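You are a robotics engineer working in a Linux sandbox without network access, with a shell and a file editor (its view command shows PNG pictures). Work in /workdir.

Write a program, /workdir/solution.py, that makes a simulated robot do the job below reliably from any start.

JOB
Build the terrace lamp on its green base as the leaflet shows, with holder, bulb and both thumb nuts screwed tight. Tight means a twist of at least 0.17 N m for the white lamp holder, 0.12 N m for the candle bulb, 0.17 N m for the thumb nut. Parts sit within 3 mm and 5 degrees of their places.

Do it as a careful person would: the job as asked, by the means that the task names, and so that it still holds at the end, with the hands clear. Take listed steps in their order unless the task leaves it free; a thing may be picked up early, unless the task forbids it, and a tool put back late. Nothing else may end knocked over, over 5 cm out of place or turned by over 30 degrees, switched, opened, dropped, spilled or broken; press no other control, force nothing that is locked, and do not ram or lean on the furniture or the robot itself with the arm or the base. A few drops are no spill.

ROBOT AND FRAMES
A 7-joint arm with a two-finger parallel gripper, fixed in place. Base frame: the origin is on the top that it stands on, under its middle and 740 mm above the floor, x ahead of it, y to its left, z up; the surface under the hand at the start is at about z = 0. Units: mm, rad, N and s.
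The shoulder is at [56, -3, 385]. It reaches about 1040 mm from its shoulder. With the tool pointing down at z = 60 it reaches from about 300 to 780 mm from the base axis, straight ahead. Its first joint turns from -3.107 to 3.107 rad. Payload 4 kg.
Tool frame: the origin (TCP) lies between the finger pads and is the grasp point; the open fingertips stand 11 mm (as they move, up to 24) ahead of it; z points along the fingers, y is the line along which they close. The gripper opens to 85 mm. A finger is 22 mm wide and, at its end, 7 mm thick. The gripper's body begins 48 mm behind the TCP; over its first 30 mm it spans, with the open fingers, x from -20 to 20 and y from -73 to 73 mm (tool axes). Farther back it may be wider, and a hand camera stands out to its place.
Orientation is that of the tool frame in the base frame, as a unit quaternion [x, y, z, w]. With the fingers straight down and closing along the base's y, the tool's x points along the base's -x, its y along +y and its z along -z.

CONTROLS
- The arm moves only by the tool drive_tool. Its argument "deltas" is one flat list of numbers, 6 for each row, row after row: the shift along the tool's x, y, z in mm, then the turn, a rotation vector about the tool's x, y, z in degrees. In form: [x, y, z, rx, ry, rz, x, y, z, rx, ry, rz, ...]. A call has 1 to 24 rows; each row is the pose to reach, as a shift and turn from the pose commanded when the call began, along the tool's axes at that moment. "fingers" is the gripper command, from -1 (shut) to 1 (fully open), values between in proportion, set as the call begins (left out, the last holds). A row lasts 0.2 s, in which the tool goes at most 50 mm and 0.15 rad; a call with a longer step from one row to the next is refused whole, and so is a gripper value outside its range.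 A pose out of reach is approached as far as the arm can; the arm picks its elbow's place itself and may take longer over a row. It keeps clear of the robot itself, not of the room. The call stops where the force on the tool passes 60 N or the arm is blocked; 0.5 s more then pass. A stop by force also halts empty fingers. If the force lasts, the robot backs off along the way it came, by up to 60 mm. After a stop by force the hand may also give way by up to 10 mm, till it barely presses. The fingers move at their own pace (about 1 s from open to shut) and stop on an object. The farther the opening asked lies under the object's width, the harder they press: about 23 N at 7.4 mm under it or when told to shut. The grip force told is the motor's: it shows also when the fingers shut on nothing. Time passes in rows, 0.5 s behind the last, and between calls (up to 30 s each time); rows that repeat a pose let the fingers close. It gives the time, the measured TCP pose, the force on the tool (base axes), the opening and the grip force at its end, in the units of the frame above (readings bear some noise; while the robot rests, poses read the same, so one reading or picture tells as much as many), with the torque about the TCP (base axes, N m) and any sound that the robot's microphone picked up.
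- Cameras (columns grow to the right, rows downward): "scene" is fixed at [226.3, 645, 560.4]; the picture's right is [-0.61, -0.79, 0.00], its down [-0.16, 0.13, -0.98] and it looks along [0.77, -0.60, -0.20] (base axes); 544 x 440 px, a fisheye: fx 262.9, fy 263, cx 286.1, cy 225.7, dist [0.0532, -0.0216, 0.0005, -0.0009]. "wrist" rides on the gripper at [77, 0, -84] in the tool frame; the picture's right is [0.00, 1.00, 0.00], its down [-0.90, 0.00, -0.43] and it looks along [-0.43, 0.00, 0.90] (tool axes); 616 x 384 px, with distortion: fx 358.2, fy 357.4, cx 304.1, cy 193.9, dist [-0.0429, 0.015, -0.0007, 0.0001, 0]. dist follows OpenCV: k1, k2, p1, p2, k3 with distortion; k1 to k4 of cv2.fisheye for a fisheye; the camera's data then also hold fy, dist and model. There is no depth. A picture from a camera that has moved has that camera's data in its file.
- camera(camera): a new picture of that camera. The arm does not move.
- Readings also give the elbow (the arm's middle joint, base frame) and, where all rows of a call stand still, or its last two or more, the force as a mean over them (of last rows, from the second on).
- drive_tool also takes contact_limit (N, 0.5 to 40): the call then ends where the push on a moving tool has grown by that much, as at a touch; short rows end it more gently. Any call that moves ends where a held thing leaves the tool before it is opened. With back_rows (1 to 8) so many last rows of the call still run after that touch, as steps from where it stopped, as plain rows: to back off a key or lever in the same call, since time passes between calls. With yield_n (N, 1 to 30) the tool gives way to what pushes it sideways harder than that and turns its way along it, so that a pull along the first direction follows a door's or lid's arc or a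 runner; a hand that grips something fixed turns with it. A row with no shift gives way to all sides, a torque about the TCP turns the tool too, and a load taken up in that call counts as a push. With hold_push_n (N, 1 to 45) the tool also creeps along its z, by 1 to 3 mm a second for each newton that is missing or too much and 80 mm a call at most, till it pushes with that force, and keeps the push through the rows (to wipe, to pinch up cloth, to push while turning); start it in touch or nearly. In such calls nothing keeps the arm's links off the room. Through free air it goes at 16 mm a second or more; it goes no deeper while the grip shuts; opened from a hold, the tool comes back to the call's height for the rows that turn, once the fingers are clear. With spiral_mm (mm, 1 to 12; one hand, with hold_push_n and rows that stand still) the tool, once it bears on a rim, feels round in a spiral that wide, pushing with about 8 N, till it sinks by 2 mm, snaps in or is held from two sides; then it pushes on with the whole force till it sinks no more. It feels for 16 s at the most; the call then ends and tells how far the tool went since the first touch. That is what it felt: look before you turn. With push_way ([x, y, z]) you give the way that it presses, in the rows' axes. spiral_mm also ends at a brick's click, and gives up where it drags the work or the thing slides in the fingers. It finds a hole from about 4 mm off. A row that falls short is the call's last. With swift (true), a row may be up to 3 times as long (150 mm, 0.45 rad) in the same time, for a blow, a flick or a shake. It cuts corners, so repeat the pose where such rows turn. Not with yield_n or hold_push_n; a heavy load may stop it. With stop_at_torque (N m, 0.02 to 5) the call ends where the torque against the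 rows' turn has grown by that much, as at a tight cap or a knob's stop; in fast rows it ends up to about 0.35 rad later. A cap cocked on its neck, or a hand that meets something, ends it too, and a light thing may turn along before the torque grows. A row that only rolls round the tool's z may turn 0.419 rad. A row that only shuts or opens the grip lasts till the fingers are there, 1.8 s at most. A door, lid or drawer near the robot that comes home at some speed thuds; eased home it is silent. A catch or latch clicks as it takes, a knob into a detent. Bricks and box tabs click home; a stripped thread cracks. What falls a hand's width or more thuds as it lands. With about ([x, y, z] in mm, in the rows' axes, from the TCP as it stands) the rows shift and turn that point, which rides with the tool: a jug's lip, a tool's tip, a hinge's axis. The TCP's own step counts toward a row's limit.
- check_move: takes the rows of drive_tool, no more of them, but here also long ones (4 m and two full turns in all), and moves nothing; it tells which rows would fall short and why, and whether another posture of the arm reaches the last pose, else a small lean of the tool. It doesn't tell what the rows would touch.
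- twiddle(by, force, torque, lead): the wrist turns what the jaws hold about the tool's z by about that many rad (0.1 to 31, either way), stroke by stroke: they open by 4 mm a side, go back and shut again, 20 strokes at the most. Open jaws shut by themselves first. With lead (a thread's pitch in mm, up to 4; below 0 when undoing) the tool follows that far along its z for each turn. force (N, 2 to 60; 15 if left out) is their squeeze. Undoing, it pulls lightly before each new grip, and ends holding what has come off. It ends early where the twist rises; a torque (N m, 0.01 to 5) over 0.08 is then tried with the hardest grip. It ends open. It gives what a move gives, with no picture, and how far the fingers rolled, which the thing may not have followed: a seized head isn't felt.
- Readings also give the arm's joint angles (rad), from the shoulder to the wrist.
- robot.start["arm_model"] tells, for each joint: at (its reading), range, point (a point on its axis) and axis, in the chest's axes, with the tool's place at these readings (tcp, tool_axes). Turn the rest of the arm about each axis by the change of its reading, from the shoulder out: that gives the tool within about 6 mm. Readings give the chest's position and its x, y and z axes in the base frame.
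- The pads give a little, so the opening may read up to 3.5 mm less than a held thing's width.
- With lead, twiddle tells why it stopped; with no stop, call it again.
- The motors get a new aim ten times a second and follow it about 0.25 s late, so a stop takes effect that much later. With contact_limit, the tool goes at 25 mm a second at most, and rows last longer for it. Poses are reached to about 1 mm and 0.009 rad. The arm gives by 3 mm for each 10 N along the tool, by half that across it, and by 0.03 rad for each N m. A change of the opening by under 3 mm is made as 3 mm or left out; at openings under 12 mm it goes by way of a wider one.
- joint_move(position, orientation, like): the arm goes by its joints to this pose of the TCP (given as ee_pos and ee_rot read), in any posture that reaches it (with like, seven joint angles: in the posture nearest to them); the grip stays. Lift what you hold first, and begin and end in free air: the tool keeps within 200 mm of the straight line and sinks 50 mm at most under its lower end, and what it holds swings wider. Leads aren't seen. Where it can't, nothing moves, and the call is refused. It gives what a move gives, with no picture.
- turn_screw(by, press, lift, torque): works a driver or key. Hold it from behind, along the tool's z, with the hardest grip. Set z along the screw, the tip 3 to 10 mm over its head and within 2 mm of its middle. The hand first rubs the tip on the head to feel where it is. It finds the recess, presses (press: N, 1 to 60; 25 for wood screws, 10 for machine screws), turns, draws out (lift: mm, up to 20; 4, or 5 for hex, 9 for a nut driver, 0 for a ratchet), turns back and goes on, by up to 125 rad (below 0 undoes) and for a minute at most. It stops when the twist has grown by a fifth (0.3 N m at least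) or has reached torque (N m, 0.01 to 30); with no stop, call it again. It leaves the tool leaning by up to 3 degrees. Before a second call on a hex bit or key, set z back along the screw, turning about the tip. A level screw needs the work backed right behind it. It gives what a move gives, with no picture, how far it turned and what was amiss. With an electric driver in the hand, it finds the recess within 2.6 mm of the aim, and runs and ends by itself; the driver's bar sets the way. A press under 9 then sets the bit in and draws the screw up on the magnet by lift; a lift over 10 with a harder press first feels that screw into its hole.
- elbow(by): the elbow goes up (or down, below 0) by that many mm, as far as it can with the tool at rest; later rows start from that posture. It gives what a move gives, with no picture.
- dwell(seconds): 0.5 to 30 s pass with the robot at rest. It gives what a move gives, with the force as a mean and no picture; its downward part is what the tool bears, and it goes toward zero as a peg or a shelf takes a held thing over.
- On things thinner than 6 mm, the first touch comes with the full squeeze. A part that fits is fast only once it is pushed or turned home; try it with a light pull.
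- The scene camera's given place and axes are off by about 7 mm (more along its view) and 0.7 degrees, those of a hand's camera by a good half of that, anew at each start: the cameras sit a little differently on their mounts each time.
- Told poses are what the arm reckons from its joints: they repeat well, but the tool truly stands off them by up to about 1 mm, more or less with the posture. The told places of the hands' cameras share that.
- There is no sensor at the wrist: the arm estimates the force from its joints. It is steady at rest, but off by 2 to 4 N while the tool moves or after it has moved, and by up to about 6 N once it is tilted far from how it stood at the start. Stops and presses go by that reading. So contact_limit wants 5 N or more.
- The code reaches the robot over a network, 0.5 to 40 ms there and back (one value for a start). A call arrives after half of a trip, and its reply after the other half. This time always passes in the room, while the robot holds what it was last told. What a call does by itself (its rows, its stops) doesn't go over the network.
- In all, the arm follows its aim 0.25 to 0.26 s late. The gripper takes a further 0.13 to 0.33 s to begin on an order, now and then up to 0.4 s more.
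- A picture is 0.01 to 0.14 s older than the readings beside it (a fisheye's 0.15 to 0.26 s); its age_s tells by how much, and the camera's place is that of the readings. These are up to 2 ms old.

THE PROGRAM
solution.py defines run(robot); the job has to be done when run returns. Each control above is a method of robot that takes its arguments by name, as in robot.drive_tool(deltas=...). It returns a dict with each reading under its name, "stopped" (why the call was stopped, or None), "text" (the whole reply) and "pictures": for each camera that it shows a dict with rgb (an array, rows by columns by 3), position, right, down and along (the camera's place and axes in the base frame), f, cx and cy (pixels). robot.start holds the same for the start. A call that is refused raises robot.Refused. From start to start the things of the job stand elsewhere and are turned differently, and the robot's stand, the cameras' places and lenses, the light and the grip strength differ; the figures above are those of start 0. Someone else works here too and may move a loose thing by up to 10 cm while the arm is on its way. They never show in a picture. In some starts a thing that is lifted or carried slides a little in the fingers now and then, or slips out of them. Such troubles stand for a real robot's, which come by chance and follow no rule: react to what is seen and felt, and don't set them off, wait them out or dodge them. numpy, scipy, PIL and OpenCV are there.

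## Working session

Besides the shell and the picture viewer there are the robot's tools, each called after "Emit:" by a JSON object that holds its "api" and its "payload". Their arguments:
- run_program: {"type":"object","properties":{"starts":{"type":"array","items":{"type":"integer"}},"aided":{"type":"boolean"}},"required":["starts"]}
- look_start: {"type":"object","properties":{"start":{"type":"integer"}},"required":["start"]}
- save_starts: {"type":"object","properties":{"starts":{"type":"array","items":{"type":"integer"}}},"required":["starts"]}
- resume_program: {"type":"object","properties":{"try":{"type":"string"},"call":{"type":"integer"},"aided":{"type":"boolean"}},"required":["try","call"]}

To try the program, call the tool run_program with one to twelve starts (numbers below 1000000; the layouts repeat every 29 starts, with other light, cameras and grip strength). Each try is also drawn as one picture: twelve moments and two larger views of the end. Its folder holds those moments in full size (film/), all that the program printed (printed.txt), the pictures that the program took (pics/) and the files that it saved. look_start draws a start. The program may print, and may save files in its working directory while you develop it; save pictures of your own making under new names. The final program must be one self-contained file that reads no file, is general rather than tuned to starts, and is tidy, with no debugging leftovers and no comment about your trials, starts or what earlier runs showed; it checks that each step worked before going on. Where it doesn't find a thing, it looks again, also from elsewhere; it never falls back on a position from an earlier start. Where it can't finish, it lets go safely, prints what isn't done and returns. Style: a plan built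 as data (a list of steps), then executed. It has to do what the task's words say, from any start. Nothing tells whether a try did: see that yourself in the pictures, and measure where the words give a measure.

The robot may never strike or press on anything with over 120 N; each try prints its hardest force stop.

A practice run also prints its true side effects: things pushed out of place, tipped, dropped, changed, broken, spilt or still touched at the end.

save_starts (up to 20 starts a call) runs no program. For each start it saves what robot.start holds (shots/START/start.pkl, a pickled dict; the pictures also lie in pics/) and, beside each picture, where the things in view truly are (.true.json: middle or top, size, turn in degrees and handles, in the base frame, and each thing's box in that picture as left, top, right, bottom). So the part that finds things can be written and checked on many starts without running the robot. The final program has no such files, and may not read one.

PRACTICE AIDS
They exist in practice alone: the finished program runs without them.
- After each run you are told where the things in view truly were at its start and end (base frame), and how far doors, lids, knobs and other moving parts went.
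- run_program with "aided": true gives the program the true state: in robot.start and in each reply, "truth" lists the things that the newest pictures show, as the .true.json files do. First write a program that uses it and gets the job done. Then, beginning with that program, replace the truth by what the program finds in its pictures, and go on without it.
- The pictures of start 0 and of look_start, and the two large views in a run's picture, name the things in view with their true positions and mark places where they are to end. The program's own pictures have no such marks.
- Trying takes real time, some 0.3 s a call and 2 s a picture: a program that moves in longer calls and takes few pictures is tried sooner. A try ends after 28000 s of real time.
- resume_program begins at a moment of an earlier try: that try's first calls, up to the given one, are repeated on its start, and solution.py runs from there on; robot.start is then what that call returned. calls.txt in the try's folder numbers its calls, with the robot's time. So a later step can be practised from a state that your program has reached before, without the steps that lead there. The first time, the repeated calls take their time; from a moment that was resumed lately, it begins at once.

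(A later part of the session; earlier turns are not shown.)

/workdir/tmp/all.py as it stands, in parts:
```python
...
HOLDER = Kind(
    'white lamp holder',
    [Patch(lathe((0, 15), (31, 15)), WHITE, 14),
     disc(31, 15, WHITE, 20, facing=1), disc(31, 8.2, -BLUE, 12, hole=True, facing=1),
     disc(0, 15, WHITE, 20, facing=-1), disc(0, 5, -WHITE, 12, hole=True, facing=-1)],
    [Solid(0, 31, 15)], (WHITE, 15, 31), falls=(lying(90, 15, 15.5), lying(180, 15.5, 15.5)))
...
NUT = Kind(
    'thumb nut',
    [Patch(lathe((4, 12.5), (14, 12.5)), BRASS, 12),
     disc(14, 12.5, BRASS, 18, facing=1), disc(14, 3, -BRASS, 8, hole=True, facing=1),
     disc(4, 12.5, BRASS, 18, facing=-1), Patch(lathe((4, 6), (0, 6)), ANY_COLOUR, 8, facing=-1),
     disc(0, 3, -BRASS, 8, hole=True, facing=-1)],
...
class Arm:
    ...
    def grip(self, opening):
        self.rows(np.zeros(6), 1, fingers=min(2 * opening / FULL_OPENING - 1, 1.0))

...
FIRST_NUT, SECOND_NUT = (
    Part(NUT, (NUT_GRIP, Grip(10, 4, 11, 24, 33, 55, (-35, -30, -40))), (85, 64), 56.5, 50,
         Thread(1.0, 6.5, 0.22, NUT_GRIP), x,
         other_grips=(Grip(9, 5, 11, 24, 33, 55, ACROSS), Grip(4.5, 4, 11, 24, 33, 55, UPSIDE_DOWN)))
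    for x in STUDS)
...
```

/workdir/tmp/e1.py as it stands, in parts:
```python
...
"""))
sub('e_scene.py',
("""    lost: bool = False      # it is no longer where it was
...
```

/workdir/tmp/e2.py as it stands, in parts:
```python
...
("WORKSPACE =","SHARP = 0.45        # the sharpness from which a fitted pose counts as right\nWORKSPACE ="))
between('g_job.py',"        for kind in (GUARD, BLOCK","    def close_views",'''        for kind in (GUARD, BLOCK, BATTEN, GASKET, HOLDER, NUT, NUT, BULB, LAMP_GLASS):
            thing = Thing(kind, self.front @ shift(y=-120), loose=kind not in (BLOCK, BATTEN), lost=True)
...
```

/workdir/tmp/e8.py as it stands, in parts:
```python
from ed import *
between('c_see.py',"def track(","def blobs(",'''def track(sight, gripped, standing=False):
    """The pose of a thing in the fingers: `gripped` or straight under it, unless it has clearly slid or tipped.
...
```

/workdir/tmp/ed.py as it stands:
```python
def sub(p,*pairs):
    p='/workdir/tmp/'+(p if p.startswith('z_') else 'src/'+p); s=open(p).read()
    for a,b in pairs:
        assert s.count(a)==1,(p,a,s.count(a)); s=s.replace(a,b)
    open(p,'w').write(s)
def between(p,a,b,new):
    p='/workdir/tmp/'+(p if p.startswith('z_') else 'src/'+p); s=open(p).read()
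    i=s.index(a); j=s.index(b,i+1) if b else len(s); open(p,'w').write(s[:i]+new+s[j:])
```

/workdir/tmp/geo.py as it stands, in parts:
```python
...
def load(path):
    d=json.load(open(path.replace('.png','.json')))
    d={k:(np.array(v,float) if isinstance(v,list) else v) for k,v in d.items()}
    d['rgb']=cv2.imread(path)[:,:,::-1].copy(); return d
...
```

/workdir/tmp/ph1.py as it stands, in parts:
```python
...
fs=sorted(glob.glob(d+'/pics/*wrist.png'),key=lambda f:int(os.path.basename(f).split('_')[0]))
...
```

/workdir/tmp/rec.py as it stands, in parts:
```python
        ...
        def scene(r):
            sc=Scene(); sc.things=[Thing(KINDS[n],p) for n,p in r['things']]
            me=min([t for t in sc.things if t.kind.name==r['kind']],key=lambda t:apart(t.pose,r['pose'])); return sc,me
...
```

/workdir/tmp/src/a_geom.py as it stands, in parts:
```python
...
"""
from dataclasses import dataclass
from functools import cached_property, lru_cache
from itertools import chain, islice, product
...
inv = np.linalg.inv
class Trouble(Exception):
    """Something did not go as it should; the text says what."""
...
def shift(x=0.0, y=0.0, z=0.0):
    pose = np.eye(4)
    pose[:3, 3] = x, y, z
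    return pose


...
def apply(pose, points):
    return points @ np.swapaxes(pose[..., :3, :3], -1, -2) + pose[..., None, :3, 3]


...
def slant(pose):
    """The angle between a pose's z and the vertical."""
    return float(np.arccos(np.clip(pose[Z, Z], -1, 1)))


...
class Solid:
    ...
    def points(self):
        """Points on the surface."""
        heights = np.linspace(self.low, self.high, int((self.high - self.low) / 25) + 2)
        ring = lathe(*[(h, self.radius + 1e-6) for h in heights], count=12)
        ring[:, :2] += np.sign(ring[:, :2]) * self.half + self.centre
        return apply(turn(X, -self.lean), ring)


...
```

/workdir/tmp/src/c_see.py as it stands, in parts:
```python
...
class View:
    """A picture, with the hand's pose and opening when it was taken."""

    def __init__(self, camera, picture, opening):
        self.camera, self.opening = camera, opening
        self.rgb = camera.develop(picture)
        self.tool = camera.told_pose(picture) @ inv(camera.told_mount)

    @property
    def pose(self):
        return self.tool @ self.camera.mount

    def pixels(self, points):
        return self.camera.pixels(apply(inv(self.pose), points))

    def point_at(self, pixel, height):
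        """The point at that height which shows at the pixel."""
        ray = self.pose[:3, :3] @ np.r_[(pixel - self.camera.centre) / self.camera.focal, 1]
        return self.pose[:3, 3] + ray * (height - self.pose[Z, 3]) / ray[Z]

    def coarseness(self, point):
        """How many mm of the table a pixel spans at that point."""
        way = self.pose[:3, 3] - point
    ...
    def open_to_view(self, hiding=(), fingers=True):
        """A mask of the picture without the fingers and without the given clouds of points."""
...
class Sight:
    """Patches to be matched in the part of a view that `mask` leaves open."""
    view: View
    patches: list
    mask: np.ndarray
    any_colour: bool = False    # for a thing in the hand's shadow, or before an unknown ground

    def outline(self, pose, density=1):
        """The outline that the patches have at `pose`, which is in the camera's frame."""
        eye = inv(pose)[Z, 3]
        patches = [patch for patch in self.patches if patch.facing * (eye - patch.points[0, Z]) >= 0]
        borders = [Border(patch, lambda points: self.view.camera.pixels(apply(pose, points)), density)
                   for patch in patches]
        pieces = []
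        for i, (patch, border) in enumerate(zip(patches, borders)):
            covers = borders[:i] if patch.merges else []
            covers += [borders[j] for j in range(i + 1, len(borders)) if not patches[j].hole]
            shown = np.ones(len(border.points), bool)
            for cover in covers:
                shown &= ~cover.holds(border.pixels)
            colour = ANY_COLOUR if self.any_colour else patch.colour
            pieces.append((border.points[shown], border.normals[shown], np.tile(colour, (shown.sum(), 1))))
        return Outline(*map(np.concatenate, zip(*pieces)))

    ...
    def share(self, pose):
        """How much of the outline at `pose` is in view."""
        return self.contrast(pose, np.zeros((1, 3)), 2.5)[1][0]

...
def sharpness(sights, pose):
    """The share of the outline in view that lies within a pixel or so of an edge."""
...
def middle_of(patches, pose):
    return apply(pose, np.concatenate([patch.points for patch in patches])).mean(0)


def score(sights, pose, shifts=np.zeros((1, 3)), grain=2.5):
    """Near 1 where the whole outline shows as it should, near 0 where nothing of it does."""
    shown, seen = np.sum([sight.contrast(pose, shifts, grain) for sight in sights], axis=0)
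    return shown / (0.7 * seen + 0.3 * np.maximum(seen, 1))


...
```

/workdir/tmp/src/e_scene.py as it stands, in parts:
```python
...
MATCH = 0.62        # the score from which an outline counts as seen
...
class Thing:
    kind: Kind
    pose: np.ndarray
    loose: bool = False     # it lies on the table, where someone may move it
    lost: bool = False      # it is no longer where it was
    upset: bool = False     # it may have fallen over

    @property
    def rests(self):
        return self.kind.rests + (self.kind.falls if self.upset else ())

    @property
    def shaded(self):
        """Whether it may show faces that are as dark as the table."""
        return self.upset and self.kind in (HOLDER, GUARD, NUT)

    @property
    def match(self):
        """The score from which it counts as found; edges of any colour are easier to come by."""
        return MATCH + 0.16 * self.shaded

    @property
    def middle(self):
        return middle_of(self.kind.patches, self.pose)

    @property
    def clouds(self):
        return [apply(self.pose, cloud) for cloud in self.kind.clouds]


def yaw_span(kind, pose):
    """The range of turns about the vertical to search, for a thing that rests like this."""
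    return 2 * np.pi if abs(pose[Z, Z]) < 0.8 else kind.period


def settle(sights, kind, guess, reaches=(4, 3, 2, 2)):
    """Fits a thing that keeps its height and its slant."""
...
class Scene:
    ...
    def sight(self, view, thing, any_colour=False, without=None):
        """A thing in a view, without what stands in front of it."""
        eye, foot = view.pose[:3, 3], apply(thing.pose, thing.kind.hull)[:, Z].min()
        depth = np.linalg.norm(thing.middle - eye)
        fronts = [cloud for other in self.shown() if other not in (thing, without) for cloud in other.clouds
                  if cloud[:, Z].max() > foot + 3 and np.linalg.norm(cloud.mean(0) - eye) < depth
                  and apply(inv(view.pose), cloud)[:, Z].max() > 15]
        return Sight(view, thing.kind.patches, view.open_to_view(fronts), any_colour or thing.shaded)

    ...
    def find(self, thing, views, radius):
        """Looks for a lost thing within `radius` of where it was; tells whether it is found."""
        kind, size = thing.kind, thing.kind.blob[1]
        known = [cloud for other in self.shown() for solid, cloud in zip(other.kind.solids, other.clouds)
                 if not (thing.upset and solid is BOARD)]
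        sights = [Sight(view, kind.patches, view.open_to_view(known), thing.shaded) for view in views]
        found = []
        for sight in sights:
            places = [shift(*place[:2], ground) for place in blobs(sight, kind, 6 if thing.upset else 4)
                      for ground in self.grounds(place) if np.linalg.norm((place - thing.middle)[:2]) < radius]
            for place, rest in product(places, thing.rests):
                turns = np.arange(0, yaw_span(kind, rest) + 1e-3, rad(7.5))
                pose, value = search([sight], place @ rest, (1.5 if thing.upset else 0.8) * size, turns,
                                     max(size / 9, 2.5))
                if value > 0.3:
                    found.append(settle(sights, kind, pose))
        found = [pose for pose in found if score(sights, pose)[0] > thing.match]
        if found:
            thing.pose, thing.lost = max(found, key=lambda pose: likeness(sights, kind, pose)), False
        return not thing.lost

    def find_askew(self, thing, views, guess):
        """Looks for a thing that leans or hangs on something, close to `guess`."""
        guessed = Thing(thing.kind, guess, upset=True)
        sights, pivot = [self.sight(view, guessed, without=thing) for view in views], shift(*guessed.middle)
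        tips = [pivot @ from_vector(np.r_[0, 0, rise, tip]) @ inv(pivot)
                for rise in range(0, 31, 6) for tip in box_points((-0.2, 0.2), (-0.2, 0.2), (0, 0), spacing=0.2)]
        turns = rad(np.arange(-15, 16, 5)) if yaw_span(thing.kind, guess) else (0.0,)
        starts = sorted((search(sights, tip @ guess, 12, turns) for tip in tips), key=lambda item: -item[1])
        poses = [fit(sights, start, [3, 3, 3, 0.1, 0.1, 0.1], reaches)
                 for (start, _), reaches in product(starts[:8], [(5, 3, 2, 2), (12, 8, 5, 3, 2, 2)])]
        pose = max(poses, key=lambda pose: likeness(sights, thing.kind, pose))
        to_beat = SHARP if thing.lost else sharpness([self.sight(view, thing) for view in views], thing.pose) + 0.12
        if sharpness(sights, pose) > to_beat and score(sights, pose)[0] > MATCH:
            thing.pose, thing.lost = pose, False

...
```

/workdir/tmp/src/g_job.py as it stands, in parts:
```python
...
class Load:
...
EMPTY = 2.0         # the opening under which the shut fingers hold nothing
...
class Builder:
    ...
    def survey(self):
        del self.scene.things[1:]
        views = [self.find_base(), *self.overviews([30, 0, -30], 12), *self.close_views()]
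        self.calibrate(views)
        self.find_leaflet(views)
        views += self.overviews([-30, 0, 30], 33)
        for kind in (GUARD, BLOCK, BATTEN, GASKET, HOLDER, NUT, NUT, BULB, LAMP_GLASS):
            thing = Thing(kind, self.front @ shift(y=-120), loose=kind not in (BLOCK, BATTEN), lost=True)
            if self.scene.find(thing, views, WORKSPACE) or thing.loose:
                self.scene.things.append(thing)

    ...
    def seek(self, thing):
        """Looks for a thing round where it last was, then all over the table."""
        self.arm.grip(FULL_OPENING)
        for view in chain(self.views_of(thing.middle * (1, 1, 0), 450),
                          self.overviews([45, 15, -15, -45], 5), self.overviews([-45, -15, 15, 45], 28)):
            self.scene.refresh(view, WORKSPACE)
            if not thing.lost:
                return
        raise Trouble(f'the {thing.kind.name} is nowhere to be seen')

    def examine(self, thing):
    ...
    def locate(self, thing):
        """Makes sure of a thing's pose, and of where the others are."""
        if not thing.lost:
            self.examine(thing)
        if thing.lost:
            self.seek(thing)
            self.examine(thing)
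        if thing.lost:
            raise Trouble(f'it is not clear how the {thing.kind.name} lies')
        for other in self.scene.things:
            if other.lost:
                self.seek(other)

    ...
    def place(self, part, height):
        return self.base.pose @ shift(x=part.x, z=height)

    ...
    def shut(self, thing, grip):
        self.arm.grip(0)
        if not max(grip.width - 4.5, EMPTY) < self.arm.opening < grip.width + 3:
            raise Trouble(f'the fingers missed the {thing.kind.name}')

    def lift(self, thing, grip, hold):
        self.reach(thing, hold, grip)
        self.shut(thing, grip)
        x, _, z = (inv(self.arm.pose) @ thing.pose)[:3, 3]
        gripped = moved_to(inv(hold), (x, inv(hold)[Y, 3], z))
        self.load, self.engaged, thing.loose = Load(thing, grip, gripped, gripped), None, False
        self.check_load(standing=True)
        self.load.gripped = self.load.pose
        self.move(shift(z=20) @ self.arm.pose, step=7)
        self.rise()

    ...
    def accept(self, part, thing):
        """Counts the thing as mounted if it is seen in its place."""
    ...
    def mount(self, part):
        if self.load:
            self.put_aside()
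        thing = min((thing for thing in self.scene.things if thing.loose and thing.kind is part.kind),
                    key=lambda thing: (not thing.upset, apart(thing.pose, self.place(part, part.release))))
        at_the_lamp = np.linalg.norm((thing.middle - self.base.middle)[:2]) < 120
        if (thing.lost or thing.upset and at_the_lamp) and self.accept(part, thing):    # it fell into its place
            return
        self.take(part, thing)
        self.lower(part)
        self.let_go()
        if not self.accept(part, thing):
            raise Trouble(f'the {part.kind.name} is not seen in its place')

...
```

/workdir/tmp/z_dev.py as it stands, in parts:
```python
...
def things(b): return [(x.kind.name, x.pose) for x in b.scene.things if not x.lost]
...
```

View /workdir/tmp/ph.png

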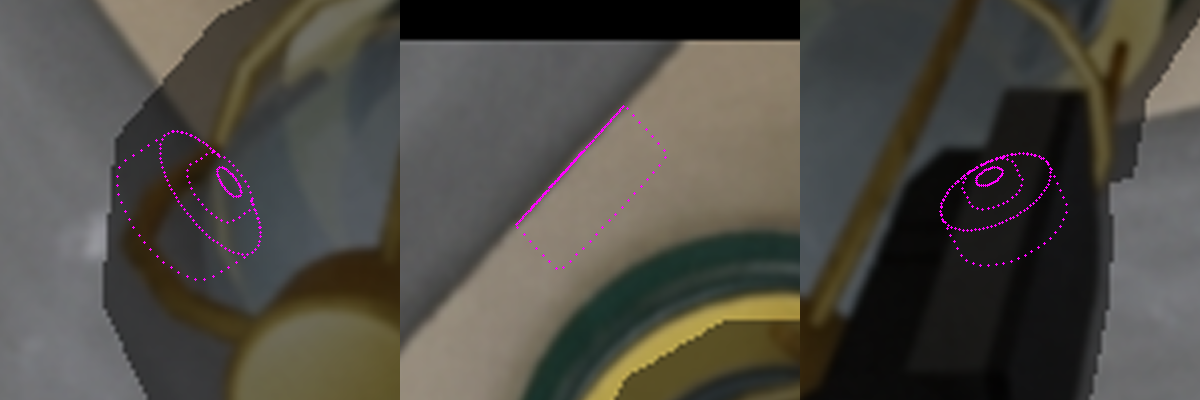

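```bash
cd /workdir/tmp; python - <<'E'
from ed import *
sub('a_geom.py',('from dataclasses import dataclass\n','from dataclasses import dataclass\n'))
sub('c_see.py',
('''    any_colour: bool = False    # for a thing in the hand's shadow, or before an unknown ground
''','''    any_colour: bool = False    # for a thing in the hand's shadow, or before an unknown ground
    grazing: float = 0.0        # the sine of the angle below which a face is too narrow to count
'''),
('''        eye = inv(pose)[Z, 3]
        patches = [patch for patch in self.patches if patch.facing * (eye - patch.points[0, Z]) >= 0]
''','''        eye = inv(pose)[:3, 3]
        patches = [patch for patch in self.patches if not patch.facing
                   or patch.facing * (eye[Z] - patch.points[0, Z]) >= self.grazing * np.linalg.norm(eye)]
'''))
sub('e_scene.py',
('''    upset: bool = False     # it may have fallen over
''','''    upset: bool = False     # it may have fallen over
    mirages: tuple = ()     # places where it seemed to be and was not
'''),
('''    @property
    def middle(self):''','''    @property
    def grazing(self):
        """A face that is seen edge-on would match any straight edge."""
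        return 0.2 * (self.loose and self.upset)

    @property
    def middle(self):'''),
('''        return [apply(self.pose, cloud) for cloud in self.kind.clouds]
''','''        return [apply(self.pose, cloud) for cloud in self.kind.clouds]

    def rule_out(self):
        """Notes that it is not where it seems to be."""
        self.lost, self.mirages = True, (*self.mirages, self.middle)

    def may_be_at(self, pose):
        return all(np.linalg.norm(middle_of(self.kind.patches, pose) - place) > 12 for place in self.mirages)
'''),
('''view.open_to_view(fronts), any_colour or thing.shaded)''','''view.open_to_view(fronts), any_colour or thing.shaded, thing.grazing)'''),
('''view.open_to_view(known), thing.shaded) for''','''view.open_to_view(known), thing.shaded, thing.grazing) for'''),
('''if score(sights, pose)[0] > thing.match]''','''if score(sights, pose)[0] > thing.match and thing.may_be_at(pose)]'''),
('''guessed = Thing(thing.kind, guess, upset=True)''','''guessed = Thing(thing.kind, guess, loose=True, upset=True)'''),
('''score(sights, pose)[0] > MATCH:
            thing.pose''','''score(sights, pose)[0] > MATCH and thing.may_be_at(pose):
            thing.pose'''))
sub('g_job.py',
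('''shift(y=-120), loose''','''shift(y=-130), loose'''),
('''        raise Trouble(f'the {thing.kind.name} is nowhere to be seen')
''','''        thing.mirages = ()
        raise Trouble(f'the {thing.kind.name} is nowhere to be seen')
'''),
('''        if thing.lost:
            raise Trouble(f'it is not clear''','''        if thing.lost:
            thing.rule_out()
            raise Trouble(f'it is not clear'''),
('''        self.arm.grip(0)
''','''        self.arm.grip(0)
        if self.arm.opening < EMPTY and thing.loose and thing.upset:
            thing.rule_out()
'''),
('''        self.load, self.engaged, thing.loose = Load(thing, grip, gripped, gripped), None, False
''','''        self.load, self.engaged = Load(thing, grip, gripped, gripped), None
        thing.loose, thing.mirages = False, ()
'''),
('''        if (thing.lost or thing.upset and at_the_lamp) and self.accept(part, thing):    # it fell into its place''',
 '''        if thing.upset and at_the_lamp and self.accept(part, thing):    # it fell into its place'''))
E
awk 'length>120 {print FILENAME": "FNR": "length}' src/*.py; python ph1.py; cat > ph2.py <<'E'
from ph1 import *
# best false matches in the views that hold no loose nut
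for k in (NUT,HOLDER):
  for i in range(0,len(fs)):
    v=View(cam,geo.load(fs[i]),33); t=Thing(k,b.place(SECOND_NUT,56.5),True,True,True); b.scene.things[:]=[x for x in b.scene.things if x is not th]
    if b.scene.find(t,[v],200): S=[b.scene.sight(v,t)]; print(k.name,i,apply(inv(b.base.pose),t.middle[None]).round(),round(np.degrees(slant(t.pose))),score(S,t.pose).round(2),round(sharpness(S,t.pose),2),round(S[0].share(t.pose),2))
E
OMP_NUM_THREADS=1 timeout 500 python ph2.py
```

```text
True [[66.    0.   63.25]]
white lamp holder 3 [[-66.  54.  27.]] 90 [0.83] 0.33 1.0
white lamp holder 8 [[-67.  53.  27.]] 90 [0.83] 0.34 1.0
white lamp holder 14 [[-67.  53.  27.]] 90 [0.84] 0.32 1.0
white lamp holder 19 [[-67.  53.  27.]] 90 [0.83] 0.34 1.0
```

```bash
cd /workdir && ls tmp/src && cat tmp/build.sh tmp/resume.sh && cat tmp/z_cut.py tmp/z_lose.py && wc -l tmp/src/*
```

```text
a_geom.py
b_things.py
c_see.py
d_arm.py
e_scene.py
f_plan.py
g_job.py
h_plan.py
#!/bin/sh
cd /workdir; cat tmp/src/*.py $@ > solution.py; python -m pyflakes solution.py 2>/dev/null; python -c "import ast;ast.parse(open('solution.py').read())"; wc -l solution.py
#!/bin/sh
# resume.sh RUN CALL [extra files]
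cd /workdir; r=$1; c=$2; shift; shift
python - <<F > tmp/z_state.py
import base64; print("import base64; restore(pickle.loads(base64.b64decode(%r)))" % base64.b64encode(open('runs/$r/state_$c.pkl','rb').read()))
F
tmp/build.sh tmp/z_dev.py tmp/z_state.py $@
del PLAN[1:]

def lose(b, *a):
    for t in b.scene.things:
        if t.loose and t.kind is PLAN[0][2].kind: t.lost = t.upset = True; t.pose = b.place(PLAN[0][2], 150); break
hook(Builder, '__init__', lose)
def after_find(s, r, t, views, *a):
    if len(views) > 1 and not t.lost:
        S = [s.sight(v, t) for v in views]; log('     now', vec(inv(B[0].base.pose) @ t.pose)[:3], round(np.degrees(slant(t.pose))), 's%.2f sh%.2f' % (score(S, t.pose)[0], sharpness(S, t.pose)), [round(x.share(t.pose), 2) for x in S])
hook(Scene, 'find', after_find); hook(Scene, 'find_askew', after_find)
  234 tmp/src/a_geom.py
  147 tmp/src/b_things.py
  320 tmp/src/c_see.py
   60 tmp/src/d_arm.py
  162 tmp/src/e_scene.py
  180 tmp/src/f_plan.py
  503 tmp/src/g_job.py
   62 tmp/src/h_plan.py
 1668 total
```

```bash
cd /workdir && cat tmp/src/g_job.py tmp/src/h_plan.py
```

```text
# ---------------------------------------------------------------- doing the job

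@dataclass(frozen=True)
class Thread:
    pitch: float
    turns: float        # from resting on the thread to being home
    torque: float       # to tighten with, a margin over what is asked
    grip: Grip


@dataclass(frozen=True, eq=False)
class Part:
    """A part of the lamp and its way onto the base. Heights are those of its foot."""
    kind: Kind
    grips: tuple
    looks: tuple        # where the hand stops to look on the way down
    release: float      # where it is let go
    seat: float         # where it ends
    thread: Thread = None
    x: float = 0.0
    leeway: float = 2.0         # if it stops higher than that over `release`, it has caught on something
    other_grips: tuple = ()     # for moving it to a free spot, where it can't be taken for mounting


@dataclass
class Load:
    thing: Thing
    grip: Grip
    gripped: np.ndarray     # the thing's pose in the tool frame when the fingers shut
    pose: np.ndarray        # the same, as last seen


TRIES = 8
RELAYS = 4
CLEAR_OF_POST = rad([-125, 70])     # the directions in which the raised elbow misses the stand's post
EMPTY = 2.0         # the opening under which the shut fingers hold nothing
SETTLING = 8.0      # seconds for a fallen thing to stop rolling
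MISSES = [(0, 0), (0, 0), (-1.5, 0), (1.5, 0), (0, 1.5), (0, -1.5), (-3, 0), (3, 0)]    # along and across the view


def expect_no(stop):
    if stop:
        raise Trouble(stop)


class Builder:
    """The actions that the plan is made of."""

    def __init__(self, robot):
        self.arm, self.scene = Arm(robot), Scene()
        self.kinematics = self.arm.kinematics
        self.planner = Planner(self.kinematics, self.scene)
        self.base = None
        self.surveyed_base = None   # the base's pose, from all views of the survey
        self.front = None           # the same, with its y toward the leaflet
        self.load = None
        self.engaged = None         # the grip in use while the empty fingers are close to something
        self.mounted = {}           # the thing for each part that is on the base

    # moving about

    def load_points(self):
        return apply(self.load.pose, self.load.thing.kind.hull) if self.load else NO_POINTS

    def move(self, goal, **options):
        expect_no(self.arm.drive(goal, **options))

    def rise(self):
        self.move(self.planner.hover(self.arm.pose, self.load_points()))

    def travel(self, goal):
        arm, carried = self.arm, [self.load.thing] if self.load else []
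        for joints in self.planner.route(arm.pose, arm.joints, goal, arm.opening, carried, self.load_points()):
            expect_no(arm.swing(joints))

    def overview(self, azimuth, lean):
        """A view of the table from high up, or None if the hand has no room there."""
        joints = np.array([np.clip(azimuth, *CLEAR_OF_POST), 0.12, 0, 1.65, 0, np.pi - 1.77 - lean, 0])
        if self.planner.spare(joints, self.arm.opening).min() < 0:
            return None
        self.travel(self.kinematics.forward(joints)[0])
        return self.arm.look()

    def overviews(self, sides, lean):
        """Views from high up, turned by `sides` from the base's direction."""
        azimuth = bearing(self.base.pose[:3, 3] - self.kinematics.shoulder)
        return filter(None, (self.overview(azimuth + side, rad(lean)) for side in rad(sides)))

    def aiming_at(self, point, distance, lean=0.0):
        """The tool's poses all round a point from which the camera looks at it."""
        hand = SPINS @ pointing(0, lean)
        return shift(*point) @ hand @ inv(moved_to(np.eye(4), (CAMERA @ shift(z=distance))[:3, 3]))

    def views_of(self, point, distance):
        """Views of a point from one side after the other."""
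        tools = np.concatenate([self.aiming_at(point, distance, rad(lean)) for lean in (0, 25, -20, 50, 70)])
        costs = self.planner.cost(tools[:, None], self.arm.opening) + np.repeat([0, 0.3, 0.3, 2, 3], len(SPINS))
        while np.isfinite(costs.min()):
            tool = tools[costs.argmin()]
            self.travel(tool)
            yield self.arm.look()
            costs[tools[:, :3, X] @ tool[:3, X] > 0.4] = np.inf

    # finding the things

    def survey(self):
        del self.scene.things[1:]
        views = [self.find_base(), *self.overviews([30, 0, -30], 12), *self.close_views()]
        self.calibrate(views)
        self.find_leaflet(views)
        views += self.overviews([-30, 0, 30], 33)
        for kind in (GUARD, BLOCK, BATTEN, GASKET, HOLDER, NUT, NUT, BULB, LAMP_GLASS):
            thing = Thing(kind, self.front @ shift(y=-130), loose=kind not in (BLOCK, BATTEN), lost=True)
            if self.scene.find(thing, views, WORKSPACE) or thing.loose:
                self.scene.things.append(thing)

    def find_base(self):
        home = bearing(self.kinematics.wrist_of(self.arm.pose))
        shoulder = shift(*self.kinematics.shoulder)
        aside = shoulder @ turn(Z, np.clip(home, *CLEAR_OF_POST) - home) @ inv(shoulder)
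        self.move(aside @ self.planner.hover(self.arm.pose, level=390))
        self.base = self.scene.add(BASE, np.eye(4), lost=True)
        for side in rad([0, 35, -35, 70, -70, 105, -105]):
            view = self.overview(home + side, rad(12))
            if view and self.scene.find(self.base, [view], 900):
                return view
        raise Trouble('the green base is nowhere to be seen')

    def close_views(self):
        """Views of the base from four sides."""
        tools = self.aiming_at(self.base.pose[:3, 3], 300)
        joints, reached = self.kinematics.inverse(tools)
        for roll in rad([135, 45, -45, -135]):
            self.travel(tools[np.where(reached, np.abs(joints[:, 6] - roll), np.inf).argmin()])
            yield self.arm.look()

    def calibrate(self, views):
        bases = [Sight(view, BASE.patches, view.open_to_view()) for view in views]
        bases = [sight for sight in bases if sight.share(self.base.pose) > 0.4]
        fingers = [Sight(view, finger_patches(view.opening), view.open_to_view(fingers=False)) for view in views]
        self.base.pose = self.surveyed_base = calibrate(self.arm.camera, bases, fingers, self.base.pose)
        if score(bases, self.base.pose, grain=1.5)[0] < MATCH:
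            raise Trouble('the views of the green base do not agree')

    def find_leaflet(self, views):
        """The leaflet stands along one of the base's long sides, and the wall behind it."""
        sights = [Sight(view, LEAFLET.patches, view.open_to_view()) for view in views]
        found = []
        for front, x in product(self.base.pose @ turns_alike(BASE), (-160, -80, 0, 80, 160)):
            pose = search(sights, front @ shift(x, 170), 85, rad(np.arange(-12, 13, 3)), 6)[0]
            pose = fit(sights, pose, [10, 10, 1, 1e-4, 1e-4, 0.05], (10, 6, 4, 3, 2))
            found.append((score(sights, pose)[0], front, pose))
        value, self.front, pose = max(found, key=lambda item: item[0])
        if value < 0.45:
            raise Trouble('the leaflet is nowhere to be seen')
        back = apply(inv(self.front) @ pose, box_points((-210, 210), (195, 195), (0, 0)))[:, Y].max()
        self.scene.add(LEAFLET, pose)
        self.scene.add(WALL, self.front @ shift(y=back))

    def seek(self, thing):
        """Looks for a thing round where it last was, then all over the table."""
        self.arm.grip(FULL_OPENING)
        for view in chain(self.views_of(thing.middle * (1, 1, 0), 450),
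                          self.overviews([45, 15, -15, -45], 5), self.overviews([-45, -15, 15, 45], 28)):
            self.scene.refresh(view, WORKSPACE)
            if not thing.lost:
                return
        thing.mirages = ()
        raise Trouble(f'the {thing.kind.name} is nowhere to be seen')

    def examine(self, thing):
        """Tells from close by how a thing lies, if it can lie in more than one way."""
        if thing.upset or len(thing.rests) > 1:
            views = list(islice(self.views_of(thing.middle, 260), 3 if thing.upset else 2))
            if not views:
                raise Trouble(f'the {thing.kind.name} is out of reach')
            guess, thing.lost = thing.pose, True
            if self.scene.find(thing, views, 150) and thing.upset:
                self.scene.find_askew(thing, views, thing.pose)
            if thing.upset:
                self.scene.find_askew(thing, views, guess)

    def locate(self, thing):
        """Makes sure of a thing's pose, and of where the others are."""
        if not thing.lost:
            self.examine(thing)
        if thing.lost:
            self.seek(thing)
            self.examine(thing)
        if thing.lost:
            thing.rule_out()
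            raise Trouble(f'it is not clear how the {thing.kind.name} lies')
        for other in self.scene.things:
            if other.lost:
                self.seek(other)

    def watch(self):
        """Looks at the loose things; gives those that were seen, unless one has been moved."""
        before = {thing: thing.middle for thing in self.scene.shown()}
        seen = self.scene.refresh(self.arm.look())
        for thing, middle in before.items():
            if thing.lost or np.linalg.norm(thing.middle - middle) > 8:
                raise Trouble(f'the {thing.kind.name} is not where it was')
        return seen

    def follow_base(self, view):
        """Takes the base's place from this view, so that the arm's errors in this posture cancel."""
        sight = self.scene.sight(view, self.base)
        pose = fit([sight], self.surveyed_base, [1, 1, 0.01, 1e-4, 1e-4, 0.004], (4, 3, 2, 2))
        for thing in self.mounted.values():
            thing.pose = pose @ inv(self.base.pose) @ thing.pose
        self.base.pose = pose

    # taking a part

    def place(self, part, height):
        return self.base.pose @ shift(x=part.x, z=height)

    def under(self, part):
        """The things on a part's own axis, which its grips are made to pass."""
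        return [thing for other, thing in self.mounted.items() if other.x == part.x]

    def spots(self):
        """Places on the table in front of the base."""
        return apply(self.front, box_points((-210, 210), (-130, -220), (0, 0), spacing=35))

    def reach(self, thing, hold, grip):
        """Brings the open fingers round a thing, looking twice on the way."""
        ready = hold @ shift(z=-grip.standoff)
        self.travel(self.planner.hover(thing.pose @ ready))
        self.arm.grip(grip.opening)
        seen = self.watch()
        self.move(thing.pose @ ready)
        if not thing.loose:
            self.follow_base(self.arm.look())
        elif thing not in seen | self.watch():
            thing.lost = True
            raise Trouble(f'the {thing.kind.name} is hidden from here')
        self.engaged = grip
        self.move(thing.pose @ hold @ shift(z=-25))
        self.move(thing.pose @ hold, step=3, contact_limit=10)

    def leave(self):
        """Opens the fingers and draws them back."""
        grip, self.engaged = self.engaged, None
        self.arm.grip(grip.opening)
        self.move(self.arm.pose @ shift(z=-grip.standoff), step=12)

    def shut(self, thing, grip):
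        self.arm.grip(0)
        if self.arm.opening < EMPTY and thing.loose and thing.upset:
            thing.rule_out()
        if not max(grip.width - 4.5, EMPTY) < self.arm.opening < grip.width + 3:
            raise Trouble(f'the fingers missed the {thing.kind.name}')

    def lift(self, thing, grip, hold):
        self.reach(thing, hold, grip)
        self.shut(thing, grip)
        x, _, z = (inv(self.arm.pose) @ thing.pose)[:3, 3]
        gripped = moved_to(inv(hold), (x, inv(hold)[Y, 3], z))
        self.load, self.engaged = Load(thing, grip, gripped, gripped), None
        thing.loose, thing.mirages = False, ()
        self.check_load(standing=True)
        self.load.gripped = self.load.pose
        self.move(shift(z=20) @ self.arm.pose, step=7)
        self.rise()

    def take(self, part, thing):
        """Takes a thing so that it can be mounted, by way of a free spot if need be."""
        for _ in range(RELAYS):
            self.locate(thing)
            place, under = self.place(part, part.release), self.under(part)
            grasp = self.planner.grasp_for(thing, part.grips, place, under)
            if grasp:
                return self.lift(thing, *grasp)
            stop, grasp = self.planner.relay_for(thing, part, self.spots(), place, under)
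            self.lift(thing, *grasp)
            self.lay_down([stop])
        raise Trouble(f'the {thing.kind.name} does not come to lie where it can be taken')

    def check_load(self, standing=False):
        """Sees how the part sits in the fingers and where the base is."""
        view, load = self.arm.look(), self.load
        if self.arm.opening < EMPTY:
            raise Trouble(f'the {load.thing.kind.name} has slipped out')
        load.thing.pose = view.tool @ load.pose
        load.thing.pose = track(self.scene.sight(view, load.thing, any_colour=True), view.tool @ load.gripped, standing)
        load.pose = inv(view.tool) @ load.thing.pose
        self.follow_base(view)

    # setting it down

    def carry_over(self, places, under=(), height=0.0):
        """Carries the load to above the best of the places, and gives that place."""
        load = self.load
        tools = places @ inv(load.pose)
        costs = self.planner.visit_cost(tools, load.grip, [load.thing, *under])
        if np.isinf(costs.min()):
            raise Trouble(f'the hand has no room to set the {load.thing.kind.name} down')
        self.travel(self.planner.hover(self.kinematics.raised(tools[costs.argmin()], height), self.load_points()))
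        self.check_load()
        return places[costs.argmin()]

    def let_go(self):
        load, self.load = self.load, None
        load.thing.pose, load.thing.loose, self.engaged = self.arm.pose @ load.pose, True, load.grip
        self.leave()

    def lay_down(self, places):
        """Puts the load on the table."""
        thing = self.load.thing
        place = self.carry_over(np.concatenate([place @ turns_alike(thing.kind) for place in places]))
        self.move(shift(z=15) @ place @ inv(self.load.pose), step=8, contact_limit=8)
        self.arm.drive(shift(z=-2) @ place @ inv(self.load.pose), step=0.8, contact_limit=5)
        self.let_go()
        thing.pose, thing.upset = place, True
        self.scene.refresh(self.arm.look())
        self.rise()

    def put_aside(self):
        thing = self.load.thing
        self.lay_down(self.planner.free_places(thing, self.spots(), thing.kind.rests[0]))

    def lower(self, part):
        """Brings the part in the hand down to where it is to be let go."""
        def tool_at(height, miss=(0, 0)):
            tool = self.place(part, height) @ spin @ inv(self.load.pose)
            return shift(*miss @ np.array([np.cross((0, 0, 1), tool[:3, Y]), tool[:3, Y]])) @ tool

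        def descend(above, height, miss):
            """Goes down and tells whether the part got there; if it has caught on something, goes back up."""
            last = height == part.release
            self.move(tool_at(above, miss))
            beyond = 3 + apart(self.load.pose, self.load.gripped)
            touched = (self.arm.drive(tool_at(height - beyond, miss), step=0.8, contact_limit=6) if last else
                       self.arm.drive(tool_at(height, miss), step=8, contact_limit=8))
            self.check_load()
            if self.load.thing.pose[Z, 3] < height + part.leeway or not (last or touched):
                return True
            self.move(tool_at(above), step=4)
            self.check_load()
            return False

        place = self.place(part, part.release)
        spin = inv(place) @ self.carry_over(place @ turns_alike(part.kind), self.under(part),
                                            part.looks[0] - part.release)
        heights = (max(self.load.thing.pose[Z, 3], part.looks[0]), *part.looks, part.release)
        for above, height in zip(heights, heights[1:]):
            if not any(descend(above, height, miss) for miss in MISSES):
                raise Trouble(f'the {part.kind.name} does not go down to its place')

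    def sits(self, part, height):
        """Whether the part is seen at that height, from where the hand is or else from other sides."""
        thing = self.mounted[part]
        thing.pose = self.place(part, height)

        def views():
            yield self.arm.look()
            self.rise()
            yield from self.views_of(thing.middle, 260)

        for view in views():
            self.follow_base(view)
            sight = self.scene.sight(view, thing, any_colour=part.kind in (BULB, LAMP_GLASS))
            pose = fit([sight], thing.pose, [0.7, 0.7, 4, 0.02, 0.02, 1e-4], (6, 4, 3, 2, 2))
            if sharpness([sight], pose) > SHARP and apart(pose, thing.pose) < 2.5 and slant(pose) < rad(4):
                self.rise()
                return True
        return False

    def accept(self, part, thing):
        """Counts the thing as mounted if it is seen in its place."""
        self.mounted[part], thing.loose, thing.lost = thing, False, False
        if not (self.sits(part, part.release if part.thread else part.seat)
                or part.kind is GASKET and self.hangs(thing) and self.centre(part)):
            del self.mounted[part]
            thing.loose = thing.upset = True
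        return part in self.mounted

    def mount(self, part):
        if self.load:
            self.put_aside()
        thing = min((thing for thing in self.scene.things if thing.loose and thing.kind is part.kind),
                    key=lambda thing: (not thing.upset, apart(thing.pose, self.place(part, part.release))))
        at_the_lamp = np.linalg.norm((thing.middle - self.base.middle)[:2]) < 120
        if thing.upset and at_the_lamp and self.accept(part, thing):    # it fell into its place
            return
        self.take(part, thing)
        self.lower(part)
        self.let_go()
        if not self.accept(part, thing):
            raise Trouble(f'the {part.kind.name} is not seen in its place')

    def hangs(self, thing):
        """Whether something red lies round the lamp at all."""
        view = next(self.views_of(thing.middle, 260), None) or self.arm.look()
        lamp = view.open_to_view([apply(thing.pose, lathe((0, 32), (35, 32)))], fingers=False) == 0
        red, green, _ = view.rgb[lamp].T
        return (red > 2 * green + 0.05).sum() > 150

    def centre(self, part):
        """Closes the fingers round a ring that hangs on the collar, from one side after the other, till it drops."""
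        thing, grip = self.mounted[part], CENTRING_GRIP
        holds = (SPINS @ grip.holds()[0][:, None]).reshape(-1, 4, 4)
        costs = self.planner.entry_cost(thing.pose @ holds, grip, [thing])
        while np.isfinite(costs.min()):
            hold = holds[costs.argmin()]
            self.reach(thing, hold, grip)
            self.arm.grip(grip.width)
            self.leave()
            if self.sits(part, part.seat):
                return True
            costs[np.abs(holds[:, :3, Y] @ hold[:3, Y]) > 0.8] = np.inf
        return False

    # screwing

    def screw_from_above(self, part):
        thing, thread = self.mounted[part], part.thread
        holds = SPINS @ thread.grip.holds()[0][0]
        costs = self.planner.visit_cost(thing.pose @ holds, thread.grip, [thing])
        self.reach(thing, holds[costs.argmin()], thread.grip)
        for turns in (thread.turns + 1, 1):
            stop = self.arm.twiddle(2 * np.pi * turns, thread.pitch, thread.torque)
            if stop:
                break
        self.leave()
        if 'rose to the torque' not in (stop or ''):
            raise Trouble(stop or f'the {part.kind.name} does not get tight')
        if not self.sits(part, part.seat):
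            raise Trouble(f'the {part.kind.name} is not seen to be home')

    def screw_from_the_side(self, part):
        """Turns a nut in strokes of the leaning hand, until the shut fingers are forced over its corners."""
        def stroke(pieces):
            self.shut(thing, grip)
            widths = [self.arm.opening]
            for _ in range(pieces):
                expect_no(self.arm.revolve(thing.pose[:3, 3], -arc / pieces))
                widths.append(self.arm.opening)
            self.arm.grip(grip.opening)
            expect_no(self.arm.revolve(thing.pose[:3, 3], arc))
            self.move(thing.pose @ hold)
            return (widths - np.minimum.accumulate(widths)).max()

        thing, grip = self.mounted[part], part.thread.grip
        thing.pose = self.place(part, part.seat)
        hold, arc = self.planner.stroke_for(thing, grip)
        self.reach(thing, hold, grip)
        for _ in range(int(2 * np.pi * part.thread.turns / arc)):
            stroke(1)
        tight = any(stroke(round(arc / NOTCH)) > 0.9 for _ in range(int(4 * np.pi / arc)))
        self.leave()
        if not tight:
            raise Trouble(f'the {part.kind.name} does not get tight')
        if not self.sits(part, part.seat):
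            raise Trouble(f'the {part.kind.name} is not seen to be home')

    def stand_back(self):
        self.rise()
        next(self.overviews([0, 30, -30], 12), None)

    # when something goes wrong

    def look_after_fall(self):
        """Notes that the load is gone, and looks for it under the hand."""
        load, self.load = self.load, None
        load.thing.pose = self.arm.pose @ load.pose
        load.thing.loose = load.thing.lost = load.thing.upset = True
        self.rise()
        self.arm.grip(FULL_OPENING)
        self.arm.wait(SETTLING)
        for view in islice(self.views_of(load.thing.middle * (1, 1, 0), 450), 1):
            self.scene.refresh(view, WORKSPACE)

    def recover(self):
        """Gets the hand clear."""
        self.arm.wait()
        if self.load and self.arm.opening < EMPTY:
            self.look_after_fall()
        if self.engaged:
            self.leave()
        self.rise()

    def attempt(self, action, *parts):
        """Does an action, trying again after a trouble; gives the last trouble if it never worked."""
        trouble = None
        for _ in range(TRIES):
            try:
                if trouble:
                    self.recover()
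                return action(self, *parts)
            except (Trouble, self.arm.robot.Refused) as new_trouble:
                trouble = new_trouble
        return trouble

    def give_up(self):
        """Puts down what the hand holds and gets it clear."""
        self.recover()
        if self.load:
            self.put_aside()


# ---------------------------------------------------------------- the plan

# Leans of -35 degrees and less serve for a part on its side, those about 135 for one that is upside down.
ACROSS = (-100, 100, -85, 85, -115, 115, -130, 130)
UPSIDE_DOWN = (135, -135, 145, -145, 125, -125)
HOLDER_GRIP = Grip(24, 8, 11, 29, 44, 55, (0, 15, -15, 30, -30, 45, -45, -52))
NUT_GRIP = Grip(9, 4.8, 4.8, 24, 33, 55, (25, 20, 35, -20, -25, -35, 15, -15, 45, 52))
CENTRING_GRIP = Grip(5, 4, 4, 56, 78, 55, (48, 42, 55))

THE_HOLDER = Part(
    HOLDER, (HOLDER_GRIP,), (80, 54), 41, 36.5, Thread(1.5, 3, 0.22, HOLDER_GRIP),
    other_grips=(Grip(16, 7, 11, 29, 44, 55, ACROSS + UPSIDE_DOWN),))
THE_BULB = Part(
    BULB, (Grip(47, 8, 11, 34.5, 46, 65, (-45, -55, -65, -35, -75, 65, 75)),), (100, 73), 58, 50,
    Thread(2.8, 3, 0.16, Grip(46, 15, 11, 34.5, 50, 65, (0,))), leeway=3,
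    other_grips=(Grip(47, 8, 11, 34.5, 44, 55, ACROSS), Grip(56, 8, 11, 33.5, 42, 55, ACROSS),
                 Grip(6, 4, 11, 13.5, 22, 55, ACROSS)))
THE_GASKET = Part(
    GASKET, (Grip(3.2, 3.2, 3.2, 5.6, 14, 55, (40, 50, 30, 58, 20), (26, -26)),), (140,), 125, 36)
THE_GLASS = Part(
    LAMP_GLASS, (Grip(66, 16, 11, 54.4, 72, 85, (0, 15, -15, 30, -30, 45, -45, -55)),), (160, 140, 60), 41, 41,
    leeway=4, other_grips=(Grip(55, 12, 11, 54.4, 72, 70, ACROSS),))
THE_GUARD = Part(
    GUARD, (Grip(122, 6, 6, 23.7, 40, 55, (0, 15, -15, 30, -30, 45, -45)),), (160, 100, 64), 46, 46,
    leeway=7, other_grips=(Grip(28, -15, 11, 50.5, 66, 55, (60, 70, 50, -50), spins=(0, 90, 180, 270)),
                           Grip(78, -15, 11, 50.5, 66, 55, (80, 90, -100, 100, -115, 115), spins=(0, 90, 180, 270)),
                           Grip(55, 9, 11, 70, 84, 70, (70, -60, 60, *ACROSS), spins=(45, 135, 225, 315))))
FIRST_NUT, SECOND_NUT = (
    Part(NUT, (NUT_GRIP, Grip(10, 4, 11, 24, 33, 55, (-35, -30, -40))), (85, 64), 56.5, 50,
         Thread(1.0, 6.5, 0.22, NUT_GRIP), x,
         other_grips=(Grip(9, 5, 11, 24, 33, 55, ACROSS), Grip(4.5, 4, 11, 24, 33, 55, UPSIDE_DOWN)))
    for x in STUDS)

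PLAN = [
    ('find the base and the parts', Builder.survey),
    ('set the holder on the base', Builder.mount, THE_HOLDER),
    ('screw the holder tight', Builder.screw_from_above, THE_HOLDER),
    ('set the bulb in the holder', Builder.mount, THE_BULB),
    ('screw the bulb tight', Builder.screw_from_above, THE_BULB),
    ('lay the gasket round the collar', Builder.mount, THE_GASKET),
    ('stand the glass on the gasket', Builder.mount, THE_GLASS),
    ('put the guard over the glass and the studs', Builder.mount, THE_GUARD),
    ('set the first thumb nut on its stud', Builder.mount, FIRST_NUT),
    ('screw the first thumb nut tight', Builder.screw_from_the_side, FIRST_NUT),
    ('set the second thumb nut on its stud', Builder.mount, SECOND_NUT),
    ('screw the second thumb nut tight', Builder.screw_from_the_side, SECOND_NUT),
    ('take the hand away', Builder.stand_back),
]


def run(robot):
    builder = Builder(robot)
    for number, (text, action, *parts) in enumerate(PLAN):
        trouble = builder.attempt(action, *parts)
        if trouble:
            builder.attempt(Builder.give_up)
            print(f'Could not {text}: {trouble}.')
            print('Not done:', '; '.join(step[0] for step in PLAN[number:]))
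            return
    print('The lamp is built.')
```

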